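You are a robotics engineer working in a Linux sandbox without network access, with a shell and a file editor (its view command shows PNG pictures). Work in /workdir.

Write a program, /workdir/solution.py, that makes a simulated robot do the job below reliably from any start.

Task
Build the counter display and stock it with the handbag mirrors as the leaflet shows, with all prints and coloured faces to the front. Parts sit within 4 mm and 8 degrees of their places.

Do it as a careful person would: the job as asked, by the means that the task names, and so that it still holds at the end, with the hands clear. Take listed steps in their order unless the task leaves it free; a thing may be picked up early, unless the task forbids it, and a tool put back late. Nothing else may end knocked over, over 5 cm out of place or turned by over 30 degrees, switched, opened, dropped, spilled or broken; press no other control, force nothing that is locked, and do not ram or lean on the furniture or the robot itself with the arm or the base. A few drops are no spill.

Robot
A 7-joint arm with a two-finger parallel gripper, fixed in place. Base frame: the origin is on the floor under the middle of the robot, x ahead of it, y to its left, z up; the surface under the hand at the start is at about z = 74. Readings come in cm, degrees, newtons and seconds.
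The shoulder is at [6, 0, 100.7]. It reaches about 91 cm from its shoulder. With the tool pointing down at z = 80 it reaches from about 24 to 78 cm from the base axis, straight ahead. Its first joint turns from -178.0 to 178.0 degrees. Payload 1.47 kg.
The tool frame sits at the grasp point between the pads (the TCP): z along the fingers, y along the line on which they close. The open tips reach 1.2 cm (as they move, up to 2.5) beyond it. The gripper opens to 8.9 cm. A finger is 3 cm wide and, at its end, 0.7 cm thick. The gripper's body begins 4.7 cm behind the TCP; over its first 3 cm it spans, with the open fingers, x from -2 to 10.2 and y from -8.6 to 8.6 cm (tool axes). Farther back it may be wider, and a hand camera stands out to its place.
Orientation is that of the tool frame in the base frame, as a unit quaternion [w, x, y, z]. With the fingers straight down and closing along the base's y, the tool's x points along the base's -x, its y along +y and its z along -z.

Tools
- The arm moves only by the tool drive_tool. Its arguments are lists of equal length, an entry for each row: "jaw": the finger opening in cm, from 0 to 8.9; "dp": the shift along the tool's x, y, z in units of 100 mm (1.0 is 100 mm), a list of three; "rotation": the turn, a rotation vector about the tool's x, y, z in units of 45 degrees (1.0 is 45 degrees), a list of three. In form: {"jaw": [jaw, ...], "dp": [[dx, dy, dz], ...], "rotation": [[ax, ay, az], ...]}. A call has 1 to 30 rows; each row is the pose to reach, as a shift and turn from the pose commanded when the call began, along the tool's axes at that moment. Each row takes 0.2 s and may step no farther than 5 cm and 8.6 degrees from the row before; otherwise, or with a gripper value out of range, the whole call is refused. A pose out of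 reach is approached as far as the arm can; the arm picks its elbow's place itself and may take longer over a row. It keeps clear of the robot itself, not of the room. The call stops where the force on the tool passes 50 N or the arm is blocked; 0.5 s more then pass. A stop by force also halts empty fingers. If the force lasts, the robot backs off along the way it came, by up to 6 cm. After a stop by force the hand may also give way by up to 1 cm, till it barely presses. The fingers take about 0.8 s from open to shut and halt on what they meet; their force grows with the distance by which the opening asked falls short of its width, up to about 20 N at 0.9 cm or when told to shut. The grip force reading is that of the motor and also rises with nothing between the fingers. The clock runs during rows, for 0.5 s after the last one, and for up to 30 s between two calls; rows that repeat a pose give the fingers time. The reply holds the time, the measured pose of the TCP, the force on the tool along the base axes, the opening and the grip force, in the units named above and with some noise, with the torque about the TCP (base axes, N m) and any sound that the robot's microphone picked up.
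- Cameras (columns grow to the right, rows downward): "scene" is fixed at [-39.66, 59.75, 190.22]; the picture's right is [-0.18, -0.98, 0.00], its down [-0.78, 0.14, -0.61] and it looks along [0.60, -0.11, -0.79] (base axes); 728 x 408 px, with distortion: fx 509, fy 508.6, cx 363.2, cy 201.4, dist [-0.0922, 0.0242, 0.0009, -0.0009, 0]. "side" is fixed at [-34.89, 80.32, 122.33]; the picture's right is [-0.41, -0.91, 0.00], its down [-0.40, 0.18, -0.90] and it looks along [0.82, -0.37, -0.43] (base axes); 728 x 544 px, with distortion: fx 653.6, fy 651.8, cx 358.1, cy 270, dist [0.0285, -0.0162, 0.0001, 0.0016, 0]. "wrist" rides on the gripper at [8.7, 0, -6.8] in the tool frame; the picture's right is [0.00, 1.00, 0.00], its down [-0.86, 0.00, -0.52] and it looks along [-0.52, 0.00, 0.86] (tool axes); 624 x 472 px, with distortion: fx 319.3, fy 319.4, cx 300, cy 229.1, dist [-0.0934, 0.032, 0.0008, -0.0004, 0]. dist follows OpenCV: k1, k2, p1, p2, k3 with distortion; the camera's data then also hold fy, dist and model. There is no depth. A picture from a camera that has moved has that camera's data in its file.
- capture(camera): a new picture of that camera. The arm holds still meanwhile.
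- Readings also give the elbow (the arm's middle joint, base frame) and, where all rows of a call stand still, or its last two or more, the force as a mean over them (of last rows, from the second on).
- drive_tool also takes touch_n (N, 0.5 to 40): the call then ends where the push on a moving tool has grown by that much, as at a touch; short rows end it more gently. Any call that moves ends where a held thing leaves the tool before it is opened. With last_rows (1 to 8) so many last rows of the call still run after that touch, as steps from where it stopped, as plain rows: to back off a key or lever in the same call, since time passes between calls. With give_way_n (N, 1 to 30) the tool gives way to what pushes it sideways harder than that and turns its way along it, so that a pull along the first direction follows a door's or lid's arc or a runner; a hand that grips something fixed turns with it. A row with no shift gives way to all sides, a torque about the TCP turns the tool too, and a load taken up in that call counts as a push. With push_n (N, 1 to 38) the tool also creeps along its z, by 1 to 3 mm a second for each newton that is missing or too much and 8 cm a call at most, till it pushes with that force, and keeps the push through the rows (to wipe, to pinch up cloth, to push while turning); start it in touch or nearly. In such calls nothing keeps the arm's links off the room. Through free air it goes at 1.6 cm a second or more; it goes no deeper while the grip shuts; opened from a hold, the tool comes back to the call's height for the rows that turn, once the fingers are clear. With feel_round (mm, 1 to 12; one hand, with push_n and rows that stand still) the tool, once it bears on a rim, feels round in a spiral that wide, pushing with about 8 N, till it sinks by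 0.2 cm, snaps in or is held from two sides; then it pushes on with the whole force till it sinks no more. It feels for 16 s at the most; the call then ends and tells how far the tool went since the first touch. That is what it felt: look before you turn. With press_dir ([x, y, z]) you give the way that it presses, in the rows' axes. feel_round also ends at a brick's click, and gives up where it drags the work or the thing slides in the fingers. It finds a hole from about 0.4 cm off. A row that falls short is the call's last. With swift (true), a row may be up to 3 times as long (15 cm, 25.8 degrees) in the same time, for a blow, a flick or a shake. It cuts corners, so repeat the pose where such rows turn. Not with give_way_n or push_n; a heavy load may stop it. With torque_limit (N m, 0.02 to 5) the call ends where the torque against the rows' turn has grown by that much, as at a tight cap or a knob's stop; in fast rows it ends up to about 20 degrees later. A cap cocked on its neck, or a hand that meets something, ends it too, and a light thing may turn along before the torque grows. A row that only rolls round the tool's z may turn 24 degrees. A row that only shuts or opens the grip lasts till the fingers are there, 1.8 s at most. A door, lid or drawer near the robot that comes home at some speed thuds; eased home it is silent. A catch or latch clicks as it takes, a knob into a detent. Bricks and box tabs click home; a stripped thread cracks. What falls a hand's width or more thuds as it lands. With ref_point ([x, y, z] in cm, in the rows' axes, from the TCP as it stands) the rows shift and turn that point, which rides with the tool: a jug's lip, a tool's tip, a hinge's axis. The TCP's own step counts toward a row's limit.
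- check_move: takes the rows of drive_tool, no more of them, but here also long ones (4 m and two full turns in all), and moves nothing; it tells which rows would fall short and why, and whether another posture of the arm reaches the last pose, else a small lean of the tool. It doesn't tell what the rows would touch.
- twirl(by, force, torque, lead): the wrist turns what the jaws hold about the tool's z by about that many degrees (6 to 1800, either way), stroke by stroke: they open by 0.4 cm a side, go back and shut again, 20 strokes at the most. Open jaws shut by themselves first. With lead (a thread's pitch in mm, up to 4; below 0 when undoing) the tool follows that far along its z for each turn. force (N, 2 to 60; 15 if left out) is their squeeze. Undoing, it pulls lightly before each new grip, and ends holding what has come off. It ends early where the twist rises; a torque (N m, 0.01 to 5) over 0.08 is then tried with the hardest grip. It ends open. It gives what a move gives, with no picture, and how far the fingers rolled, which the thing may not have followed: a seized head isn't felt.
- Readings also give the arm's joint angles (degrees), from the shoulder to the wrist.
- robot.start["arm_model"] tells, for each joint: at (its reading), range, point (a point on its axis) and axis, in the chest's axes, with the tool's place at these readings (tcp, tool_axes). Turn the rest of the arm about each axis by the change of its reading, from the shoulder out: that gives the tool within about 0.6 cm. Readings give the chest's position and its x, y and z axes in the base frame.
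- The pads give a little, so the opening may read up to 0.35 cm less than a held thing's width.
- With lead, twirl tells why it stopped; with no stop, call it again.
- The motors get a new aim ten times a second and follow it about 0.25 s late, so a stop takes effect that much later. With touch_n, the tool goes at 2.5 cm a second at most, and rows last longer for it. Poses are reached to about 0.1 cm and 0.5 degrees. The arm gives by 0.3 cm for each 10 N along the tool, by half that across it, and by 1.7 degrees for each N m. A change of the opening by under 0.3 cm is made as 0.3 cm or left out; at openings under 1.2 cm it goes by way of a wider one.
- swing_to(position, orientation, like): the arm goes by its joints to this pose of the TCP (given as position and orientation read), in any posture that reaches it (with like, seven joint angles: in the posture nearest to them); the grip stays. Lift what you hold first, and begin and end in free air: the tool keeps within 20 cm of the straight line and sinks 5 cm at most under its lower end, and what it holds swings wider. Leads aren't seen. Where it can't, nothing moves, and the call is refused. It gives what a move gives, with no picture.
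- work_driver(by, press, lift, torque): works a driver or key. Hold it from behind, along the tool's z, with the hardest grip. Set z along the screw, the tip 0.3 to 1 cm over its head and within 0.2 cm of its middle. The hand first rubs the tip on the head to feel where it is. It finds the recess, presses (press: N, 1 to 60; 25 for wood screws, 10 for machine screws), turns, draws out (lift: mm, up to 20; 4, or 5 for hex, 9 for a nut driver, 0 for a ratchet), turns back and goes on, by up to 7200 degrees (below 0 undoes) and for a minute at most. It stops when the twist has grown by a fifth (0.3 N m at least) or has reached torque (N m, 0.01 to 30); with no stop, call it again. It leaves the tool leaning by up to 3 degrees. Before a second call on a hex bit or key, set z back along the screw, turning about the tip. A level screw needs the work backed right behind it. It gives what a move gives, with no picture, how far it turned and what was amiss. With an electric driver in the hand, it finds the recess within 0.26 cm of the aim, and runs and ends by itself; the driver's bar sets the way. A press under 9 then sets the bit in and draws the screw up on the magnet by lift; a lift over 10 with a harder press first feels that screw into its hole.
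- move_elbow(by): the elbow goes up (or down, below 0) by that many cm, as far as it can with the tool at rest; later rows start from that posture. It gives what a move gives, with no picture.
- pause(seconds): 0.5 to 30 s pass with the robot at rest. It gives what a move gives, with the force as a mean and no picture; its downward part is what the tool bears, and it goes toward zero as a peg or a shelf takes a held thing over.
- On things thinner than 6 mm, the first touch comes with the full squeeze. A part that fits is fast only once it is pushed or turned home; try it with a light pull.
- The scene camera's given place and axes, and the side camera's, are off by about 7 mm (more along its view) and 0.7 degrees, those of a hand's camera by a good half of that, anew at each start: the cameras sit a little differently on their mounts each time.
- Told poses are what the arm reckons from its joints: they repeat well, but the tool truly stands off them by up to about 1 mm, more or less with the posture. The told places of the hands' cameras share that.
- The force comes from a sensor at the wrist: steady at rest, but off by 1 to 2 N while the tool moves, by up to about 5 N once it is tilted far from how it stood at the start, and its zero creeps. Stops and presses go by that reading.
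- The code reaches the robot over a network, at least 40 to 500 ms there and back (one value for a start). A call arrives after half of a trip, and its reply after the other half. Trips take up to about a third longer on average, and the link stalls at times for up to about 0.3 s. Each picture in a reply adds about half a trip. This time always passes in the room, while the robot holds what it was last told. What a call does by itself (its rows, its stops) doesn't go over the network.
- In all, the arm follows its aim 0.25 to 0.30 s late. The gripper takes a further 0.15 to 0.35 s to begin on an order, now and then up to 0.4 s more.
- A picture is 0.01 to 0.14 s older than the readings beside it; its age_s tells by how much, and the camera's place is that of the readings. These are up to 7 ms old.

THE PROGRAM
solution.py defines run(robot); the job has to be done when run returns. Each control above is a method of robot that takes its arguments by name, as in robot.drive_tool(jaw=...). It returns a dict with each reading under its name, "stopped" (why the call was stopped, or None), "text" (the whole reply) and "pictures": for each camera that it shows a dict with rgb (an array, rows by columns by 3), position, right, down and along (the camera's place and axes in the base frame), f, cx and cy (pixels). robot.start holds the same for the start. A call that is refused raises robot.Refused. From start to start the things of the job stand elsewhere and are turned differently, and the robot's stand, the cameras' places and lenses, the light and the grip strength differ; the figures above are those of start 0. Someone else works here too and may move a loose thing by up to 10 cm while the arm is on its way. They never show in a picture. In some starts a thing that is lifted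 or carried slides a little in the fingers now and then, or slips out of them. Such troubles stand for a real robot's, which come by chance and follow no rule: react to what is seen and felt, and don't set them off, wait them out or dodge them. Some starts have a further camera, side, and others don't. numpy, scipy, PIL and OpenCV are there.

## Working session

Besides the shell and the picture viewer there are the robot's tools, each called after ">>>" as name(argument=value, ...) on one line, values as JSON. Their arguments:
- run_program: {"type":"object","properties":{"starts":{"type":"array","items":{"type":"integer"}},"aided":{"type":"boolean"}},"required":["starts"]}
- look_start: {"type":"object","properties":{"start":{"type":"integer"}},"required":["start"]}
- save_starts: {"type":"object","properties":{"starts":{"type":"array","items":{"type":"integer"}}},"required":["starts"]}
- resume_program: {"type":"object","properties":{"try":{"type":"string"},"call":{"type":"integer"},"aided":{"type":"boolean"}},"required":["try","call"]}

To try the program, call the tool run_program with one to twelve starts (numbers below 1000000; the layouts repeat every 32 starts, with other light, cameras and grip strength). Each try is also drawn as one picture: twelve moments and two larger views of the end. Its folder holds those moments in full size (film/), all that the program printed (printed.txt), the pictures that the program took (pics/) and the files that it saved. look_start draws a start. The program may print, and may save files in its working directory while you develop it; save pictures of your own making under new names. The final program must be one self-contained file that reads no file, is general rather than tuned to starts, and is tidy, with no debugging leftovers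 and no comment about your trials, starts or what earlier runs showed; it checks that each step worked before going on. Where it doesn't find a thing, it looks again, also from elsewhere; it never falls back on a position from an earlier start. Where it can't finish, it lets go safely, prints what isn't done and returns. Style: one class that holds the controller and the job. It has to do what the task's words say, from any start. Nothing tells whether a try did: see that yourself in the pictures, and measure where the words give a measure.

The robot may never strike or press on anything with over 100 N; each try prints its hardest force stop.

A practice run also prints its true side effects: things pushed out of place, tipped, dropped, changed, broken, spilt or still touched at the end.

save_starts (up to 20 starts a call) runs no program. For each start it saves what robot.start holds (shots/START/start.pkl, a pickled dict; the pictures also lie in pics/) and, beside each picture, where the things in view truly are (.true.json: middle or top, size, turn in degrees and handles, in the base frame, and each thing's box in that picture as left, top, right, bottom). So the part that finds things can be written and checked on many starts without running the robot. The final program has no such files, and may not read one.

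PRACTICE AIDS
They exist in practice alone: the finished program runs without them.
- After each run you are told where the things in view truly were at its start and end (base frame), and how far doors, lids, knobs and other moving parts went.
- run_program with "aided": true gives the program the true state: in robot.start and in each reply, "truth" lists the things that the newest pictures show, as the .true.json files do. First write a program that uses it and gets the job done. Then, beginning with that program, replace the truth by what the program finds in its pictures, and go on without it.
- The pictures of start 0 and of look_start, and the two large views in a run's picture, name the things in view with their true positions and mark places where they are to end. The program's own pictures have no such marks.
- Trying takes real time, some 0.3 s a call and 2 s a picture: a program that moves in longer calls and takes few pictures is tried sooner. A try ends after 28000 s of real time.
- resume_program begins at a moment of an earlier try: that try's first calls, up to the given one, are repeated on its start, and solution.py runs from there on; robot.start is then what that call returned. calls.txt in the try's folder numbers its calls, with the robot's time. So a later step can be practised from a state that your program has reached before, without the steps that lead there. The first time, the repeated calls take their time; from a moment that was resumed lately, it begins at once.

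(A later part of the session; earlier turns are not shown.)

```bash
cd /workdir; sed -n 1000,1440p dev/core.py
```

```text
        grid = np.stack(np.meshgrid(span + centre[0], span + centre[1], indexing="ij"), -1)
        probes = []
        for colour, inside, beside in cues:
            maps = self.colour_map(views, colour, grid, {*inside[:, 2], *beside[:, 2]})
            probes += [(maps[p[2]], sign / len(group) / len(cues))
                       for sign, group in ((1, inside), (-1, beside)) for p in group]
        best, best_yaw = np.zeros((2, size, size), np.float32)
        for yaw in range(0, 360, 5):
            score = np.zeros((size, size), np.float32)
            cells = np.round(2 * apply(turn("z", yaw), points)[:, :2]).astype(int) + margin
            for (i, j), (layer, weight) in zip(cells, probes):
                score += weight * layer[i:i + size, j:j + size]
            best_yaw[score > best] = yaw
            best = np.maximum(best, score)
        spots, found = grid[margin:-margin, margin:-margin], []
        best[np.abs(np.linalg.norm(spots - self.shoulder[:2], axis=2) - 60) > 42] = 0
        extent = np.maximum(np.abs(cues[0][1][:, :2]).max(0) * 0.6, 2.0)
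        while len(found) < 8 and best.max() > max(0.1, 0.6 * found[0][0] if found else 0):
            peak = np.unravel_index(best.argmax(), best.shape)
            place = frame(*spots[peak], self.table, best_yaw[peak])
            if gap_between(place @ rest @ thing.model.boxes, taken) > 0:
                found.append((best[peak], place @ rest))
            best[(np.abs((spots - spots[peak]) @ place[:2, :2]) < extent).all(2)] = 0
        return found

    def locate(self, thing, views):
        """Look for a thing that stands on the counter, away from all that is known; whether it was found.

        The base comes first, and gives a rough measure of the hand camera's place.
        """
        group, options = self.family(thing), []
        others = grown(self.obstacles(group + self.of_kind("sign rack") * (thing.kind == "header"))[:-1], -0.5)
        spread = (1.5 if thing.kind == "step" else 0.6, 0.6, 0.3 if thing.kind == "header" else 0.1, 0.3, 0.3, 2)
        for score, pose in self.propose(thing, views, np.eye(4), *WORKPLACE, others):
            for spin in (0, 180) if thing.kind in ("base", "parts rack", "sign rack") else (0,):
                thing.rel = pose @ turn("z", spin)
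                fit = self.fit(group, views, spread)
                options.append((fit.share * min(1, fit.count / 60), score, fit.pose))
        share, _, thing.rel = max(options, key=lambda o: o[0] + 0.5 * o[1], default=(0, 0, NOWHERE))
        if options and thing.kind == "base":
            fit = self.fit(group, views, (0.5, 0.5, 0.05, 0.1, 0.1, 1), calibrate=True)
            share, thing.rel = fit.share, fit.pose
        if share < 0.4:
            thing.rel = NOWHERE
        return share >= 0.4

    def calibrate(self, overview):
        """Measure the base, the counter's height and the hand camera's place from pictures all round the base."""
        middle = apply(self.pose(self.base), [0, 0, DECK])
        views = [self.look_at(middle, heading(middle - self.shoulder) + swing, pitch, 26)
                 for swing, pitch in ((-110, 60), (-170, 55), (100, 80), (30, 55))]
        views = [view for view in views if view is not None] + overview
        self.base.rel = self.fit([self.base], views, (0.4, 0.4, 0.3, 0.1, 0.1, 1), calibrate=True).pose
        fits = [self.fit([self.base], views, (0.05, 0.05, 0.05, 0.1, 0.1, 0.2), start=self.base.rel @ turn("z", spin))
                for spin in (0, 180)]
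        self.base.rel = max(fits, key=lambda f: f.share).pose
        fit = self.fit([self.base], views, (0.1, 0.1, 0.2, 0.1, 0.1, 0.3), calibrate=True)
        if fit.share < 0.6:
            raise Trouble("the base cannot be measured")
        self.base.rel, self.table = fit.pose, fit.pose[2, 3]

    def face_at(self, part, pose, views, names):
        """The named tint that the views show where the part's front would be in this pose; None if they miss it."""
        facing = [v for v in views if unit(self.camera(v)[:3, 3] - pose[:3, 3]) @ pose[:3, 1] < -0.2]
        spots = apply(pose, FRONTS[part.kind])
        colours = np.vstack([self.colours_at(v, spots, [part]) for v in facing] + [np.zeros((0, 3))])
        if len(colours) < 12:
            return None
        tint, count = colours[:, 1:].mean(0), None if part.lost else 1
        return min(names, key=lambda name: np.linalg.norm((tint - TINTS[name][:count]) * (2, 1), axis=1).min())

    def read_front(self, part, views):
        """Turn the part's model the way it faces and give a mirror its colour; whether the views show that."""
        names = (*MIRRORS, "mirror") if part.kind in MIRRORS else (part.kind, "blank")
        for spin in (0, 180):
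            face = self.face_at(part, self.pose(part) @ turn("z", spin), views, names)
            if face == "blank":
                part.rel = part.rel @ turn("z", spin + 180)
                return True
            if face in MODELS:
                part.kind, part.model, part.rel = face, MODELS[face], part.rel @ turn("z", spin)
                return True
        return False

    def read_fronts(self, parts):
        """Look at the parts from either side till it is clear which way each of them faces."""
        target = np.mean([apply(self.pose(part), [0, 0, 2.5]) for part in parts], 0)
        normal = self.pose(parts[0])[:3, 1]
        azimuth = heading(normal * np.sign(normal @ (target - self.shoulder)))
        views = []
        for spin, pitch in ((0, 55), (180, 55), (30, 45), (150, 65)):
            view = self.look_at(target, azimuth + spin, pitch, 26)
            if view is not None:
                self.refresh(self.root(parts[0]), view)
                views.append(view)
                parts = [part for part in parts if not self.read_front(part, views)]
            if not parts:
                return
        raise Trouble(f"the front of a {parts[0].kind} is not to be seen")

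    def take_stock(self, views, optional):
        """Find everything that the job needs in the views, and the cards that stand in the way."""
        self.things, self.mount_error = [], np.eye(4)
        self.read_counter(views, np.array([55, 5]), 25)
        for kind in ("base", "leaflet", "plan", "parts rack", "mirror rack", "sign rack", *["step"] * 3, "header"):
            thing = self.add(kind, NOWHERE)
            for part, rel in CONTENTS.get(kind, ()):
                self.add(part, rel, thing)
            if not self.locate(thing, views) and kind not in optional:
                raise Trouble(f"the {kind} is not to be seen")
            if kind == "base":
                self.base = thing
                self.read_counter(views, thing.rel[:2, 3] + 4 * unit(thing.rel[:2, 3]), 20)
        self.things = [t for t in self.things if t.rel is not NOWHERE]
        self.calibrate(views)
        standing = [t for t in self.things if t.on is None]
        for thing in standing[1:]:
            thing.rel = self.fit(self.family(thing), views, (0.3, 0.3, 0.1, 0.2, 0.2, 0.7)).pose
        self.area = np.array([t.rel[:2, 3] for t in standing])
        header, rack = self.of_kind("header")[0], self.of_kind("sign rack")[0]
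        if apart(self.pose(header), self.pose(rack) @ HEADER_SLOT)[0] < 1.2:
            header.on, header.rel = rack, HEADER_SLOT
        for parts in (self.of_kind("ticket"), [header], self.of_kind(*MIRRORS)):
            self.read_fronts(parts)

    def survey(self):
        """Take stock of the counter, from other places each time that something is missed; whether that worked."""
        self.glide(frame(z=10) @ self.aim)
        for azimuths, radius, optional in ((range(-55, 96, 30), 47, ()), (range(-70, 111, 30), 40, ()),
                                           (range(-62, 104, 27), 52, ("leaflet", "plan"))):
            try:
                self.take_stock(self.overview(azimuths, radius), optional)
                return True
            except (Trouble, self.robot.Refused) as trouble:
                print(f"Survey: {trouble}.")
        return False

    # ------------------------------------------------------------ keeping track

    def mislay(self, thing):
        """Note that a thing has to be looked for; till then it counts as standing at or under its last place."""
        thing.rel = thing.last = self.pose(thing)
        if thing.on is self.hand:
            thing.rel = frame(z=min(0, self.table + 2 - apply(thing.last, thing.model.hull)[:, 2].min())) @ thing.last
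        thing.on, thing.lost, thing.searches = None, True, 0

    def lose(self, thing, why):
        self.mislay(thing)
        raise Trouble(f"the {thing.kind} {why}")

    def refresh(self, thing, view):
        """Update the place of a thing that rests on the counter, with all that it carries."""
        fit = self.fit(self.family(thing), [view], (0.25, 0.25, 0.06, 0.15, 0.15, 1.0), frame(*self.middle(thing)))
        if fit.count >= 40:
            if fit.share < thing.least_share:
                self.lose(thing, "is not where it was")
            thing.rel = fit.pose

    def refine(self, part, view):
        """Update the place of a part within the play of its seat; False if the view shows that it is not there."""
        fit = self.fit(self.family(part), [view], PLAY)
        if fit.count >= 40 and fit.share > 0.45:
            self.put(part, fit.pose, part.on)
        return fit.count < 40 or fit.share >= part.least_share

    def stands_true(self, part, views):
        """Whether the part is seen where it was set, and fits no better a little way off; if it does, that is noted."""
        there, beside = (self.fit([part], views, spread) for spread in (PLAY, (0.3, 0.3, 0.2, 3, 3, 2.5)))
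        if there.count < 60 or there.share > max(0.3, beside.share - 0.27):
            return True
        self.put(part, beside.pose, part.on)
        return False

    def track(self, thing, view, shaded=False):
        """Check that a thing is in its place, and update that; shaded by the fingers, it may be too faint to tell."""
        self.refresh(self.root(thing), view)
        if thing.on is not None and not self.refine(thing, view) and not shaded:
            self.lose(thing, "is not in its place")

    def check_hold(self, part, view, margin=0.15):
        """Measure how the part lies in the fingers: as before or, if that fits better by the margin, slid or swung.

        A post can slide far along its length, and only its ends show that.
        """
        pinch, is_post = self.grip.pinch, part.kind == "post"
        lean, twisting = heading(-self.tool[2, [2, 0]]) / (1 if is_post else 2), 4 if part.kind in MIRRORS else 0.5
        down = pinch @ turn("y", lean)
        sliding = (0.03 + 0.5 * abs(np.sin(lean * DEG)), 0.08, 0.45, 0.3 + 0.3 * twisting, 1.0, twisting)
        before = part.rel if apart(part.rel, self.hold)[0] > 0.6 else self.hold
        best = self.fit([part], [view], (0.02, 0.08, 0.015, 0.4, 0.2, 0.5), pinch, before)
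        margin = min(margin, 0.05 if part.loose and best.share < 0.7 else 0.1 if is_post else 0.15)
        slid = max((self.fit([part], [view], sliding, down, down @ frame(z=drop) @ inv(down) @ self.hold)
                    for drop in ((0.6, 1.6, 2.6) if is_post else (0.6,))), key=lambda fit: fit.share)
        best = slid if slid.share > best.share + margin else best
        if best.share < 0.55 or part.loose:
            swung = self.fit([part], [view], (0.3, 0.1, 0.3, 0.7, 9, 1.0), pinch, self.hold)
            best = swung if swung.share > best.share + margin else best
        part.rel = best.pose
        return best.count < 40 or best.share > 0.35

    # ------------------------------------------------------------ looking for what is lost

    def new_edges(self, view, kind, blurs):
        """Edge maps without the edges that the hand and the known things account for; those on the cards count less."""
        known, printed = np.zeros((2, *view.rgb.shape[:2]), np.uint8)
        for patch in self.project(view, corners(view.tool @ grown(hand_boxes(view.gap)[:10], 0.1)))[0]:
            cv2.fillConvexPoly(known, cv2.convexHull(patch.astype(np.int32)), 1)
        for thing in self.known():
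            pose = view.tool @ thing.rel if thing.on is self.hand else self.pose(thing)
            boxes = np.concatenate([pose @ grown(thing.model.boxes, -0.015), self.blockers(view, [thing])])
            seen = self.outline(view, moved(pose, thing.model.edges), boxes)
            along = seen.normals @ [[0, 5], [-5, 0]]
            dashes = np.stack([seen.pixels - along, seen.pixels + along], 1)
            cv2.polylines(known, dashes.round().astype(np.int32), False, 1, 4)
            if thing.kind not in RESTS:
                face = np.mgrid[-1:1:30j, -1:0, -1:1:30j].reshape(3, -1).T
                pixels, shown = self.project(view, apply(pose @ thing.model.boxes[0], face), -60)
                if shown.any():
                    cv2.fillConvexPoly(printed, cv2.convexHull(pixels[shown].astype(np.int32)), 1)
        layers, crest = self.edge_layers(view, 25)
        layers *= (crest & (known == 0)) * (1 - 0.6 * printed)
        if kind == "post":
            layers *= 0.3 + 0.7 * cv2.dilate(likeness(log_colour(view.linear) - self.counter, "brass"), np.ones((7, 7)))
        maps = np.empty((len(blurs), *layers.shape), np.float16)
        for (level, blur), (k, layer) in product(enumerate(blurs), enumerate(layers)):
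            wide = cv2.dilate(layer, cv2.getStructuringElement(cv2.MORPH_ELLIPSE, (2 * blur - 1,) * 2))
            maps[level, k] = cv2.GaussianBlur(wide, (0, 0), 0.8 * blur) - 0.7 * cv2.blur(wide, (8 * blur + 21,) * 2)
        return maps

    def evidence(self, views, maps, edges, turns, places, balance):
        """How well the edges lie on the maps in each pose; balance discounts finds that all run one way."""
        scores = np.zeros(len(turns))
        for first in range(0, len(turns), 3000):
            some = slice(first, first + 3000)
            points, tangents = (edges[:, k:k + 3] @ turns[some].transpose(0, 2, 1) for k in (0, 3))
            points += places[some, None]
            for view, layers in zip(views, maps):
                camera = self.camera(view)
                normals = unit(np.cross(tangents, points - camera[:3, 3]))
                pixels, shown = self.project(view, points + edges[:, 6:] * normals)
                angles = np.arctan2(normals @ camera[:3, 1], normals @ camera[:3, 0])
                layer = np.round(angles / (np.pi / 8)).astype(int) % 8
                spots = (pixels * shown[..., None] + 0.5).astype(int)
                found = (layers[layer, spots[..., 1], spots[..., 0]] * shown).astype(np.float32)
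                one_way = np.abs((found * np.exp(0.25j * np.pi * np.arange(8))[layer]).mean(1))
                scores[some] += found.mean(1) - balance * one_way
        return scores

    def tumbled(self, part, views, centre, radius):
        """Poses near the centre in which the part, lying or leaning anyhow, explains edges that nothing else does."""
        random, n = self.random, int(min(50000 + 8000 * radius, 300000))
        hull, edges = part.model.hull - part.model.middle, moved(frame(*-part.model.middle), part.model.edges)
        size = np.linalg.norm(hull, axis=1).max()
        turns = Rotation.from_rotvec(random.normal(size=(n, 3)) * random.choice([0, 0.15, 0.5], (n, 1)))
        turns = turns * Rotation.create_group("O")[random.integers(24, size=n)]
        turns = (Rotation.from_rotvec(random.uniform(0, 2 * np.pi, (n, 1)) * [0, 0, 1]) * turns).as_matrix()
        places = np.c_[centre[:2] + random.normal(0, radius / 2, (n, 2)), np.full(n, self.table)]
        toppled = slice(n // 3)
        falls = random.normal(0, (0.8, 0.8, 0.2), places[toppled].shape)
        turns[toppled] = Rotation.from_rotvec(falls).as_matrix() @ part.rel[:3, :3]
        places[toppled, :2] = (places[toppled] + 2 * centre)[:, :2] / 3
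        places[toppled, :2] += (radius > 4) * size / 2 * np.cross(falls, [0, 0, 1])[:, :2]
        feet = places + random.normal(0, size / 3, (n, 3))
        others = np.concatenate([self.pose(t) @ t.model.boxes for t in self.known() if t.on is not self.hand])
        for other, top in zip(others, corners(others)[..., 2].max(1)):
            feet[:, 2] = other[2, 3]
            borne = within(feet, other[None]) & (random.random(n) < (0.85 if top < self.table + 3 else 0.3))
            places[borne, 2] = np.maximum(places[borne, 2], top)
        places[:, 2] -= (turns[:, 2] @ hull.T).min(1)
        maps = [self.new_edges(view, part.kind, (round(1.3 * size), 3, 2, 1)) for view in views]
        balance = 0.0 if part.kind == "post" else 0.7
        for level, samples, keep, scatter in (
                (0, 30, 3000, 0.13 * size), (0, 50, 1500, 0.09 * size), (1, 50, 800, 0.35), (1, 60, 300, 0.25),
                (2, 80, 150, 0.15), (2, 100, 100, 0.1), (2, 100, 60, 0.06), (3, 150, 8, 0)):
            some = edges[random.permutation(len(edges))[:samples]]
            scores = self.evidence(views, [m[level] for m in maps], some, turns, places, balance)
            order = np.argsort(-scores)
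            order = order[~within(places[order], others) & (places[order, 2] > self.table)]
            cells = np.c_[places / 1.2, turns[:, :, 1:].reshape(-1, 6) / 0.5].round()[order]
            order = order[np.sort(np.unique(cells, axis=0, return_index=True)[1])][:keep]
            turns, places = turns[order], places[order]
            if scatter:
                parents = np.repeat(np.arange(len(order)), 12000 // keep)
                noise = random.normal(0, scatter, (len(parents), 6))
                nudges = Rotation.from_rotvec(noise[:, 3:] / levers(part.model)).as_matrix()
                turns = np.r_[turns, turns[parents] @ nudges]
                places = np.r_[places, places[parents] + noise[:, :3]]
        return [np.r_[np.c_[r, p - r @ part.model.middle], [[0, 0, 0, 1]]] for r, p in zip(turns, places)]

    def has_room(self, thing, pose):
        """Whether the thing can be there: neither sunk into the counter nor in the place of another."""
        others = [apply(self.pose(t), t.model.bulk) for t in self.known() if t is not thing]
        return apply(pose, thing.model.hull)[:, 2].min() > self.table - 1.2 and \
            np.linalg.norm(others - apply(pose, thing.model.bulk), axis=1).min() > 0.85

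    def fit_guess(self, thing, views, pose, spread, hunt=True):
        """Fit a thing from a guess at its pose; the fit's weight grows with the edges found."""
        fit = self.fit(self.family(thing), views, spread, frame(*apply(pose, thing.model.middle)), pose, hunt=hunt)
        if thing.kind == "post":
            colours = np.vstack([self.colours_at(view, apply(fit.pose, BRASS), [thing]) for view in views])
            fit.share += 0.35 * likeness(colours, "brass").sum() / (len(colours) + 1) - 0.11
        fit.share *= self.has_room(thing, fit.pose)
        fit.weight = (fit.share - 0.3) * np.sqrt(fit.count)
        return fit

    def polish(self, thing, views, pose, tries):
        """The best of several fits that start close to the pose."""
        middle, spread = frame(*thing.model.middle), (0.3, 0.3, 0.3, 8, 8, 8)
        best = self.fit_guess(thing, views, pose, spread, False)
        for _ in range(tries):
            nudge = twist(self.random.normal(0, np.r_[0.1, 0.1, 0.1, 0.25 / levers(thing.model)]))
            fit = self.fit_guess(thing, views, best.pose @ middle @ nudge @ inv(middle), spread, False)
            best = max(best, fit, key=lambda f: f.weight)
        return best

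    def settle(self, part, views, fit):
        """The fit of the part resting squarely on what is under it, if the views allow that; else the given fit."""
        pose, middle = fit.pose, apply(fit.pose, part.model.middle)
        rest = max(RESTS[part.kind], key=lambda r: r[2, :3] @ pose[2, :3])
        others = np.concatenate([self.pose(t) @ t.model.boxes for t in self.known() if t.on is None])
        tops = [top for other, top in zip(others, corners(others)[..., 2].max(1))
                if within(np.array([[*middle[:2], other[2, 3]]]), other[None])[0]]
        flat = frame(*middle[:2], max([self.table] + tops), heading(pose[:3, :3] @ rest[0, :3])) @ rest
        if apart(flat, pose)[1] < 12 and abs(apply(flat, part.model.middle)[2] - middle[2]) < 0.5:
            square = self.fit_guess(part, views, flat, (0.15, 0.15, 0.06, 0.1, 0.1, 2))
            if square.share > fit.share - 0.04:
                return square
        return fit

    def search(self, thing, views, centre, radius):
        """The best fit of a lost thing: where it was, anywhere by its colours, or close by in any attitude."""
        guesses = [(pose, (0.2, 0.2, 0.15, 1, 1, 1)) for pose in (thing.rel, *thing.hints)]
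        taken = grown(self.obstacles([t for t in self.things if self.root(t).lost])[:-1], -0.5)
        for rest in RESTS[thing.kind]:
            proposals = self.propose(thing, views, rest, centre[:2], radius + 2, taken)[:3]
            guesses += [(pose, (0.8, 0.8, 0.1, 0.3, 0.3, 2)) for _, pose in proposals]
        if thing.kind in GRIPS:
            guesses += [(pose, (0.1, 0.1, 0.1, 1, 1, 1)) for pose in self.tumbled(thing, views, centre, radius)]
        return max((self.fit_guess(thing, views, *guess) for guess in guesses), key=lambda fit: fit.weight)

    def right_way_round(self, thing, views):
        """Of the thing's pose and its half turns, the fit that agrees best with edges, faces and how it stood."""
        pivot = frame(*thing.model.bulk if thing.kind in ("post", *MIRRORS) else thing.model.middle)
        flips = [pivot @ turn(axis, 180) @ inv(pivot) for axis in ("zxy" if thing.kind in GRIPS else "z")]
        starts = [thing.rel @ flip @ frame(z=slide) for flip in [np.eye(4)] + flips
                  for slide in ((0, 3, -3) if thing.kind == "post" else (0,))]
        fits = [self.fit_guess(thing, views, pose, (0.2, 0.2, 0.2, 1.5, 1.5, 1.5)) for pose in starts]
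        fits = [self.polish(thing, views, fit.pose, 4) for fit in fits] if thing.kind in GRIPS else fits
        habit = 0.1 if thing.kind in ("ticket", "header", "mirror rack") else 0.01
        back = "mirror" if thing.kind in MIRRORS else "blank"

        def merit(fit):
            score = fit.weight / max(1, *(f.weight for f in fits))
            score += habit * (np.trace(fit.pose[:3, :3].T @ thing.last[:3, :3]) + fit.pose[2, 2])
            for pose, due in ((fit.pose, thing.kind), (fit.pose @ flips[0], back)) if thing.kind in FRONTS else ():
                face = self.face_at(thing, pose, views, (thing.kind, back))
                score += 0 if face is None else 0.3 if face == due else -0.3
            return score

        fit = max(fits, key=merit)
        if thing.kind in GRIPS:
            fit = self.polish(thing, views, fit.pose, 15)
            if thing.kind == "post":
                fit.pose = fit.pose @ turn("z", heading(fit.pose[2, :2]) - 90)
            fit = self.settle(thing, views, fit)
        return fit

    def find(self, thing):
        """Look for a lost thing near its last place, then from other sides and farther off; whether it was found."""
        centre, ghost = np.r_[apply(thing.last, thing.model.middle)[:2], self.table + 1], thing.rel
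        swing, thing.searches = 25 * thing.searches, thing.searches + 1
        sure, best = 0.45 if thing.kind == "mirror rack" else 0.62, None
        expected = thing.hints + [thing.last] * (not thing.loose)
        if not self.held:
            self.set_jaw(8.9)
        self.take_reply(self.robot.pause(seconds=2))
        for radius, distance in ((12, 32), (22, 42), (WORKPLACE[1], None)):
            if distance is None:
                views = self.overview(range(swing - 70, 100, 30))
            else:
                views = self.look_round(centre, distance, swing + 4 * (radius - 12))
            fit = self.search(thing, views, centre, radius)
            if fit.share > 0.35:
                thing.rel = fit.pose
                views = self.look_round(self.middle(thing), 18 + np.ptp(thing.model.hull, axis=0).max() / 2, swing - 30)
                thing.rel = self.search(thing, views, self.middle(thing), 3).pose
                fit = self.right_way_round(thing, views)
                if fit.count > 60 and fit.share > (best.share if best else sure - 0.06 - 0.04 * thing.searches):
                    best = fit
                thing.rel = best.pose if best else ghost
            if best and (best.share > sure or any(apart(best.pose, pose)[0] < 0.4 for pose in expected)):
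                break
        if best:
            self.take_as_found(thing, best.pose)
        else:
            thing.rel = NOWHERE if thing.kind in GRIPS else ghost
            print(f"The {thing.kind} is not to be found.")
        return best is not None

    def take_as_found(self, thing, pose):
        if apart(pose, thing.last)[0] < 0.3:
            thing.least_share *= 0.75
        thing.rel, thing.lost, thing.loose = pose, False, thing.kind in GRIPS

    # ------------------------------------------------------------ planning a move

    def seat_pose(self, seat):
        """Where the part is to stand, from the present places of the things that carry it."""
        poses = [self.pose(host.part) @ rel for host, rel in seat.hosts]
        if len(poses) == 1:
            return poses[0]
        left, right = (p[:3, 3] for p in poses)
        return frame(*(left + right) / 2, heading(right - left))

    def station(self, seat, spin, cost=0.0):
        """A place to set a part down; spin is its pose in the seat, give is how far the tips may seem to sink in."""
        return SimpleNamespace(name=seat.name, seat=seat, spin=spin, pose=self.seat_pose(seat) @ spin, wider=0.0,
                               cost=cost, give=0.0 if seat.depth else 0.2)

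    def stances(self, part):
        """Stations at which a part can be gripped; a header on the counter may be tipped by the fingers."""
        tippable = part.kind == "header" and part.on is None and part.rel[2, 2] > 0.9
        tips = (0, -26, -18, -10, 10, 18, 26) if tippable else (0,)
        spins = [frame(y=-0.6 * np.sign(tip)) @ turn("x", tip) @ frame(y=0.6 * np.sign(tip)) for tip in tips]
        give = part.loose * (0.2 + max(0, self.table - apply(self.pose(part), part.model.hull)[:, 2].min()))
        return [SimpleNamespace(name=id(part), seat=None, spin=spin, pose=self.pose(part) @ spin, wider=0.17 * abs(tip),
                                cost=bool(tip) + 0.05 * abs(tip), give=give) for tip, spin in zip(tips, spins)]

    def free_spots(self, part):
        """Name, place and bearer of the roomiest spots on the counter and, for a side, of the base's middle."""
        spots = [("deck", self.base.rel @ frame(z=DECK), self.base)] if part.kind == "side" else []
        points = self.random.dirichlet(np.full(len(self.area), 0.25), 400) @ self.area
        column, obstacles = box(-1, 1, -1, 1, 0, 20)[None], self.obstacles([part])[:-1]
        merit = np.array([gap_between(frame(*p, self.table) @ column, obstacles, 14) for p in points])
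        merit -= 0.3 * np.maximum(np.abs(np.linalg.norm(points - self.shoulder[:2], axis=1) - 48) - 8, 0)
        for k in range(5):
            point = points[merit.argmax()]
            merit[np.linalg.norm(points - point, axis=1) < 7] = -np.inf
            spots.append((f"spot {k}", frame(*point, self.table), None))
        return spots
```

```bash
cd /workdir; sed -n 1440,1850p dev/core.py
```

```text
    def stopovers(self, part):
        """Stations at which a part can be left for a new grip: free slots of its rack, and free spots."""
        def seat(name, host, rel, depth):
            return SimpleNamespace(name=name, hosts=[(SimpleNamespace(part=host), rel)], depth=depth)

        stations, as_it_is = [], grounded(part.model, self.pose(part))
        for rack in self.of_kind(*CONTENTS):
            for k, (kind, rel) in enumerate(CONTENTS[rack.kind]):
                if GRIPS[kind] is GRIPS[part.kind] and not rack.lost and \
                        gap_between(rack.rel @ rel @ part.model.solid, self.obstacles([part, rack])[:-1]) > 0.2:
                    depth = rack.model.hull[:, 2].max() - apply(rel, part.model.hull)[:, 2].min()
                    slot = seat(f"slot {k}", rack, rel, depth)
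                    stations += [self.station(slot, turn("z", a), 1.0) for a in SYMMETRY.get(part.kind, (0, 180))]
        for name, place, under in self.free_spots(part):
            ground, obstacles = seat(name, None, place, 0.0), self.obstacles([part, under])[:-1]
            for rest, yaw in product([*RESTS[part.kind], as_it_is], range(0, 360, 30)):
                extent = np.ptp(apply(rest, part.model.hull), axis=0)
                cost = 10 if rest is as_it_is else 0.5 * extent[2] / extent[:2].min()
                station = self.station(ground, turn("z", yaw) @ rest, cost)
                if gap_between(station.pose @ part.model.solid, obstacles) > 1.5:
                    stations.append(station)
        return stations

    def station_cost(self, part, station, grip, obstacles):
        """How hard it is to hold the part there with this grip, to come and go along the fingers, and to lift it."""
        tool, depth = station.pose @ grip.tool, DEPTH[part.kind]
        back, lifted, over = tool @ frame(z=-STANDOFF), frame(z=depth + 1.5) @ tool, frame(z=depth + 5) @ tool
        obstacles = frame(z=-station.give) @ obstacles
        room = min(self.clearance(between(tool, back, [0, 0.3, 0.6, 1]), obstacles, grip.opening + station.wider, []),
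                   self.clearance([tool, lifted, frame(z=depth + 4) @ tool], obstacles, grip.width, []))
        joints = self.posture(tool) if room > 0.02 else None
        if joints is None or any(self.inverse(pose, joints) is None for pose in (back, lifted)):
            return np.inf
        entry = back if station.seat is None else over
        if self.link_clearance([joints], obstacles) < 0.5 or self.posture(entry) is None:
            return np.inf
        cost = 0.5 * self.strain(joints) + 0.25 / (room + 0.05) + 2 * max(0, 0.5 - room)
        if part.kind == "post" and station.seat is not None:
            cost += hidden(apply(station.pose, [[0, 0, depth + 0.3]]), (tool @ MOUNT)[:3, 3], obstacles)[0]
        return cost

    @staticmethod
    def cheapest_way(costs, handling, starts, goals, moves):
        """Total cost and (station, grip) pairs, two a move, from one of the first stations to one of the last."""
        count = len(costs)
        spent, ways, best = np.where(np.arange(count) < starts, 0, np.inf), [[]] * count, (np.inf, [])
        for _ in range(moves):
            taking = spent[:, None] + costs
            leaving = taking.min(0) + handling + costs
            sources, spent = taking.argmin(0), leaving.min(1)
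            ways = [ways[sources[g]] + [(sources[g], g), (s, g)] for s, g in enumerate(leaving.argmin(1))]
            goal = count - goals + spent[-goals:].argmin()
            best = min(best, (spent[goal], ways[goal]))
            spent = spent + 5
            spent[:starts] = spent[-goals:] = np.inf
        return best

    def plan_move(self, part, goals, stopovers=()):
        """The first move of the cheapest way to bring the part to one of the goals; or None.

        Each station's cost is guessed at first, and worked out only when it lies on the way that looks best.
        """
        grips, starts, obstacles = GRIPS[part.kind], self.stances(part), self.obstacles([part])
        stations = [*starts, *stopovers, *goals]
        poses = np.array([station.pose for station in stations])
        hands = [corners(grip.tool @ hand_boxes(grip.width)).reshape(-1, 3) for grip in grips]
        lowest = np.array([(poses[:, 2, :3] @ hand.T).min(1) for hand in hands]).T
        lowest += [[s.pose[2, 3] + s.give] for s in stations]
        upward = poses[:, 2, :3] @ np.array([grip.tool[:3, 2] for grip in grips]).T
        rough = 5 * (1 + upward) + [[s.cost + self.setbacks[s.name, id(g)] for g in grips] for s in stations]
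        rough[(upward > 0.1) | (lowest < self.table)] = np.inf
        costs, settled = rough + np.where(lowest < self.table + 0.4, 1.0, 0.15), np.zeros(rough.shape, bool)
        if part is self.held:
            costs[0], settled[0] = [0 if grip is self.grip else np.inf for grip in grips], True
        handling = np.array([grip.cost for grip in grips])
        for _ in range(4000):
            total, way = self.cheapest_way(costs, handling, len(starts), len(goals), 4 if stopovers else 1)
            if total == np.inf:
                break
            unsettled = [pair for pair in way if not settled[pair]]
            if not unsettled:
                (start, g), (end, _) = way[:2]
                return SimpleNamespace(part=part, grip=grips[g], start=stations[start], end=stations[end], cost=total)
            for s, g in unsettled:
                costs[s, g] = rough[s, g] + self.station_cost(part, stations[s], grips[g], obstacles)
                settled[s, g] = True
                if costs[s, g] == np.inf:
                    break
        return None

    def plan_for(self, seat):
        """The next move towards filling the seat: with the part in the hand, else with a loose one, else with any."""
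        goals = [self.station(seat, turn("z", a)) for a in SYMMETRY.get(seat.kind, [0])]
        spare = [self.held] if self.held else self.spare(seat.kind)
        first = [part for part in spare if part.loose and self.setbacks[id(part), seat.name] < 4]
        for parts in (first, [part for part in spare if not any(part is f for f in first)]):
            moves = [move for part in parts if (move := self.plan_move(part, goals))]
            if not any(move.cost < 10 for move in moves):
                moves += [move for part in parts if (move := self.plan_move(part, goals, self.stopovers(part)))]
            if moves:
                return min(moves, key=lambda move: move.cost)
        return None

    def plan_drag(self, part):
        """Tool pose at which the shut fingers rest on the part, and the shift that takes it into the open; or None."""
        solid, obstacles = self.pose(part) @ part.model.solid, self.obstacles([part])
        walls = obstacles[corners(obstacles)[..., 2].max(1) > corners(solid)[..., 2].min() + 0.8]
        column = apply(self.pose(part), part.model.bulk) + np.outer(np.arange(10, -0.1, -0.05), [0, 0, 1])
        spot, fence = column[within(column, solid).argmax()], cv2.convexHull(self.area.astype(np.float32))

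        def room(shift):
            return gap_between(frame(*shift) @ solid, walls, 5)

        def merit(shift):
            end = (spot + shift)[:2]
            astray = max(0, -cv2.pointPolygonTest(fence, end.tolist(), True))
            awkward = max(0, abs(np.linalg.norm(end - self.shoulder[:2]) - 48) - 10)
            return room(shift) - 0.7 * astray - 0.4 * awkward - 0.05 * np.linalg.norm(shift)

        shifts = [apply(turn("z", a), [length, 0, 0]) for a in range(0, 360, 15) for length in (2.5, 5, 8, 12)]
        shifts = [s for s in shifts if all(room(s * k) > min(0.1, room(s * 0)) - 0.2 for k in np.linspace(0.1, 1, 10))]
        tools = [frame(*spot) @ downward(azimuth, tilt) @ frame(x=-1.52 * np.sign(tilt), z=-finger_reach(0))
                 for azimuth in range(0, 360, 30) for tilt in (0, 20, -20, 35, -35, -50, -65)]
        postures = [(tool, joints) for tool in tools
                    if self.clearance([tool, tool @ frame(z=-STANDOFF)], obstacles, 0) > 0.2
                    and (joints := self.posture(tool)) is not None and self.link_clearance([joints], obstacles) > 0.5]
        postures.sort(key=lambda p: self.strain(p[1]) + 5 * p[0][2, 2])
        for shift, (tool, joints) in product(sorted(shifts, key=merit, reverse=True)[:20], postures):
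            end = frame(*shift) @ tool
            if self.clearance(between(tool, end, np.linspace(0, 1, 8)), obstacles, 0) > 0.2 and \
                    self.inverse(end, joints) is not None:
                return tool, shift
        return None

    def spare(self, kind):
        return [t for t in self.known() if t.kind == kind and not t.placed]

    # ------------------------------------------------------------ taking and placing

    def pick(self, move):
        """Take the part as planned and lift it out."""
        part, grip, opening = move.part, move.grip, move.grip.opening + move.start.wider

        def aim(shaded=False):
            self.track(part, self.snap(), shaded)
            return self.pose(part) @ move.start.spin @ grip.tool

        self.set_jaw(opening)
        self.travel(move.start.pose @ grip.tool @ frame(z=-STANDOFF))
        goal = aim()
        self.glide(goal @ frame(z=-STANDOFF + 2))
        free = self.glide(goal, 0.5, touch_n=6)
        if apart(self.tool, goal)[0] > (0.6 if free else 0.3):
            self.glide(goal @ frame(z=-STANDOFF))
            aim()
            if free:
                raise NoWay(f"the {part.kind} is out of reach")
            raise Trouble(f"the fingers met something beside the {part.kind}")
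        goal = aim(shaded=True)
        if part.loose and self.clearance([goal], self.obstacles([part]), grip.width) < 0.25:
            goal = self.skim(goal, finger_reach(grip.width) - finger_reach(opening))
        self.glide(goal, 1.0)
        self.set_jaw(0)
        if abs(self.gap - grip.width) > min(0.5, 0.6 * grip.width):
            self.let_go(opening)
            self.lose(part, "was missed by the fingers")
        offset = untwist(inv(self.tool @ grip.pinch) @ self.pose(part) @ move.start.spin @ grip.tool @ grip.pinch)
        part.hints, taken = [self.pose(part), move.end.pose], self.aim
        part.on, part.rel = self.hand, grip.pinch @ twist(offset * [1, 0, 1, 0, 1, 0]) @ inv(grip.tool @ grip.pinch)
        self.grip, self.hold = grip, part.rel
        lifted = self.glide(frame(z=DEPTH[part.kind] + 1.5) @ self.aim, 0.6)
        view = self.snap()
        if part.loose:
            self.hold = self.fit([part], [view], (0.1, 0.1, 0.1, 1.5, 3, 2.5), grip.pinch).pose
        if not (lifted and self.check_hold(part, view)):
            self.glide(taken, 0.3, touch_n=5)
            self.put(part, self.pose(part), None)
            self.let_go(opening)
            self.lose(part, "did not come up as it should")

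    def skim(self, goal, growth):
        """Feel for the ground under a low grip; the pose from which the tips, growing as they shut, just reach it."""
        self.glide(frame(z=0.3) @ goal, 1.0)
        return goal if self.glide(frame(z=-0.55 - growth) @ goal, 0.1, touch_n=2.5) else self.tool @ frame(z=-growth)

    def drag(self, part, tool, shift):
        """Slide the part along under the shut finger tips."""
        self.setbacks[id(part), "drag"] += 1
        self.set_jaw(0)
        self.travel(tool @ frame(z=-STANDOFF))
        if self.glide(frame(z=0.6) @ tool, 0.5, touch_n=5) and not self.glide(frame(z=-1.5) @ tool, 0.1, touch_n=4):
            self.glide(frame(*shift) @ self.aim, 0.4, push_n=7, press_dir=(-self.aim[2, :3]).tolist())
            part.rel = frame(*shift) @ part.rel
        self.glide(self.aim @ frame(z=-STANDOFF), 1.5)
        self.aim = self.tool
        self.lose(part, "had to be slid into the open")

    def let_go(self, opening):
        self.set_jaw(opening)
        self.glide(self.aim @ frame(z=-STANDOFF), 1.5)

    def insert(self, part, seat, spin):
        """Carry the part over its seat and lower it till it stands.

        After a first miss even a slight slide in the fingers is believed; then the seat is felt for all round.
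        """
        depth, hosts = seat.depth, [host.part for host, _ in seat.hosts if host.part is not None]

        def above(height):
            return self.seat_pose(seat) @ frame(z=height) @ spin @ inv(part.rel)

        def look(margin=0.15):
            view = self.snap()
            for host in hosts[:1]:
                self.refresh(self.root(host), view)
            for host in hosts:
                if host.on is not None:
                    self.refine(host, view)
            self.check_hold(part, view, margin)

        self.travel(above(depth + 5))
        look()
        self.glide(above(depth + 3.5))
        self.glide(above(depth + 0.7), 0.5, touch_n=8)
        for misses, offset in enumerate(SEARCH):
            look(0.02 if misses == 1 else 0.15)
            if apart(self.tool, above(depth + 0.7))[1] > 0.45:
                self.glide(above(depth + 0.7), 0.5, touch_n=8)
            across = self.tool[:3, 1]
            miss = (self.seat_pose(seat) @ spin - self.pose(part))[:3, 3]
            miss += offset[0] * np.cross([0, 0, 1], across) + offset[1] * across
            home = frame(*miss + (self.tool - self.aim)[:3, 3]) @ self.aim
            touched = not (self.glide(frame(z=depth + 0.4) @ home, 0.5, touch_n=8)
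                           and self.glide(frame(z=-0.8) @ home, 0.1, touch_n=5))
            short = (self.pose(part) - self.seat_pose(seat) @ spin)[2, 3]
            if not hosts or touched and short < min(1.2, max(0.45 * depth, depth - 0.55)):
                return
            self.glide(above(max(depth, short) + 0.7), 0.5)
        raise Trouble(f"the {part.kind} does not go in")

    def carrier(self, seat):
        return seat.hosts[0][0].part if len(seat.hosts) == 1 else self.base

    def set_down(self, move):
        """Set the held part down at the end of the move, and see that it stays there."""
        part, seat, spin = move.part, move.end.seat, move.end.spin
        part.hints = [part.hints[0], move.end.pose]
        self.insert(part, seat, spin)
        self.put(part, self.seat_pose(seat) @ spin, self.carrier(seat))
        part.loose = part.on is None
        self.let_go(move.grip.opening)
        view = self.snap()
        self.track(part, view)
        if not self.stands_true(part, [view]):
            self.lose(part, "stands beside its place")

    def claim(self, seat):
        """Count a part that stands in the seat as placed; whether there is one."""
        for part in self.spare(seat.kind):
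            offset, middle = inv(self.seat_pose(seat)) @ self.pose(part), frame(*part.model.middle)
            misses = [apart(turn("z", a) @ middle, offset @ middle) for a in SYMMETRY.get(seat.kind, [0])]
            distance, angle = min(misses, key=lambda miss: miss[1])
            if part is not self.held and distance < 0.35 and angle < 16 and offset[2, 2] > np.cos(6 * DEG):
                spin = turn("z", -heading(offset[:3, 0]) if seat.kind == "post" else 180 * (offset[0, 0] < 0))
                self.put(part, self.pose(part) @ spin, self.carrier(seat))
                seat.part, part.placed, part.loose = part, True, False
                return True
        return False

    def carry_out(self, move, seat):
        """Make the move; if it goes wrong, that grip and its like are less likely to be chosen there again."""
        station = move.start
        try:
            if not self.held:
                self.pick(move)
            station = move.end
            self.set_down(move)
        except (Trouble, self.robot.Refused) as trouble:
            if not self.base.lost:
                self.setbacks[id(move.part), seat.name] += 1
                for grip in GRIPS[move.part.kind] if move.part.loose else [move.grip]:
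                    if np.all(np.array(apart(grip.tool, move.grip.tool)) < (0.7, 12)):
                        self.setbacks[station.name, id(grip)] += 12 if self.held or isinstance(trouble, NoWay) else 2
            raise

    def advance(self, seat):
        """Move a part towards the seat, else look for one again, else slide one free; False if nothing can be done."""
        while self.in_the_way and not self.held:
            self.stow(self.in_the_way.pop())
        move = self.plan_for(seat)
        if move:
            self.carry_out(move, seat)
            return True
        for part in self.of_kind(seat.kind):
            if part.lost and part.searches < 3:
                self.find(part)
                return True
            if part.loose and not (part.lost or self.held) and self.setbacks[id(part), "drag"] < 4 and \
                    (way := self.plan_drag(part)):
                self.drag(part, *way)
        print(f"{seat.name.capitalize()}: there is no way to bring a {seat.kind}.")
        return False

    def fill(self, seat):
        """Bring a part to the seat, starting afresh after each mishap from how things stand then."""
        for attempt in range(14):
            try:
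                if attempt:
                    self.rise()
                for thing in [t for t in self.things if t.lost]:
                    if thing.searches < (1 if thing.kind in GRIPS else 3):
                        self.find(thing)
                if self.base.lost or self.claim(seat) or not self.advance(seat) or self.claim(seat):
                    break
            except (Trouble, self.robot.Refused) as trouble:
                print(f"{seat.name.capitalize()}: {trouble}.")
        if self.held:
            self.stow(self.held)

    def stow(self, part):
        """Put a part that has no place for now out of the way, from the hand or from the display."""
        for _ in range(4):
            move = not (part.lost or part.placed) and self.plan_move(part, self.stopovers(part))
            if not move:
                return
            try:
                self.rise()
                if not self.held:
                    self.pick(move)
                self.set_down(move)
                return
            except (Trouble, self.robot.Refused):
                self.setbacks[move.end.name, id(move.grip)] += 12

    # ------------------------------------------------------------ the whole job

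    def list_seats(self):
        """The leaflet's steps in their order: each part's name and kind, and where it stands on what."""
        def seat(name, kind, *hosts):
            return SimpleNamespace(name=name, kind=kind, hosts=hosts, depth=DEPTH[kind], part=None)

        base, hands = SimpleNamespace(part=self.base), (("left", -1), ("right", 1))
        sides = [seat(f"{name} side", "side", (base, frame(11.2 * s, 0, DECK + 0.1))) for name, s in hands]
        steps = {level: seat(f"{level} step", "step", *[(side, frame(0, y, z)) for side in sides])
                 for level, (y, z) in zip(("bottom", "middle", "top"), LEDGES)}
        posts = [seat(f"{name} post", "post", (base, frame(8.5 * s, 8, DECK - DEPTH["post"]))) for name, s in hands]
        signs = [seat("price ticket", "ticket", (base, frame(0, -8.2, DECK - DEPTH["ticket"]))),
                 seat("header sign", "header", *[(post, frame(z=16.3)) for post in posts])]
        rows = [[seat(f"{colour} mirror of the {level} row", colour, (steps[level], frame(x, 0, 0.6)))
                 for colour, x in zip(colours, (-6.7, 0, 6.7))] for level, colours in ROWS.items()]
        self.stages = [sides, list(steps.values()), posts, signs, *rows]
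        self.seats = sum(self.stages, [])

    def inspect(self):
        """Look the display over from all sides; a part that is out of place loses its seat, as do those on it."""
        views = self.look_round(apply(self.pose(self.base), [0, 0, 9]), 32)
        fit = self.fit(self.family(self.base), views, (0.2, 0.2, 0.1, 0.15, 0.15, 0.5))
        if fit.share < 0.35:
            self.lose(self.base, "is not where it was")
        self.base.rel = fit.pose
        for seat, part in [(seat, seat.part) for seat in self.seats if seat.part]:
            astray, unborne = not self.stands_true(part, views), not self.is_borne(seat)
            if astray or unborne:
                seat.part, part.placed = None, False
            if unborne:
                self.in_the_way.append(part)
            if astray:
                print(f"Inspection: the {seat.name} is not in its place.")
                self.mislay(part)

    @staticmethod
    def is_borne(seat):
        return all(host.part for host, _ in seat.hosts)

    def work_through(self, stages):
        """Fill the seats in their order, each twice if need be, and again while the inspection finds fault."""
        for _ in range(3):
            for seat in [seat for stage in stages for seat in 2 * stage]:
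                if seat.part is None and self.is_borne(seat) and not self.held:
                    self.fill(seat)
            try:
                if self.base.lost and not self.find(self.base):
                    return
                self.inspect()
                if all(seat.part for stage in stages for seat in stage):
                    return
            except (Trouble, self.robot.Refused) as trouble:
                print(f"Inspection: {trouble}.")

    def withdraw(self):
        """Take the hand up and away from the work."""
        try:
            self.rise()
            self.travel(frame(self.shoulder[0] + 32, 0, self.table + 42) @ downward(180))
        except (Trouble, self.robot.Refused) as trouble:
            print(f"Withdrawing: {trouble}.")

    def run(self):
        if self.survey():
            self.list_seats()
            self.work_through([stage for stage in self.stages if stage[0].kind not in MIRRORS])
            self.work_through(self.stages)
        self.withdraw()
        undone = [seat.name for seat in self.seats if seat.part is None] if self.seats else ["the whole display"]
        print(f"Not done: {', '.join(undone)}." if undone else "The display is built and stocked.")


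def run(robot):
    DisplayBuilder(robot).run()
```

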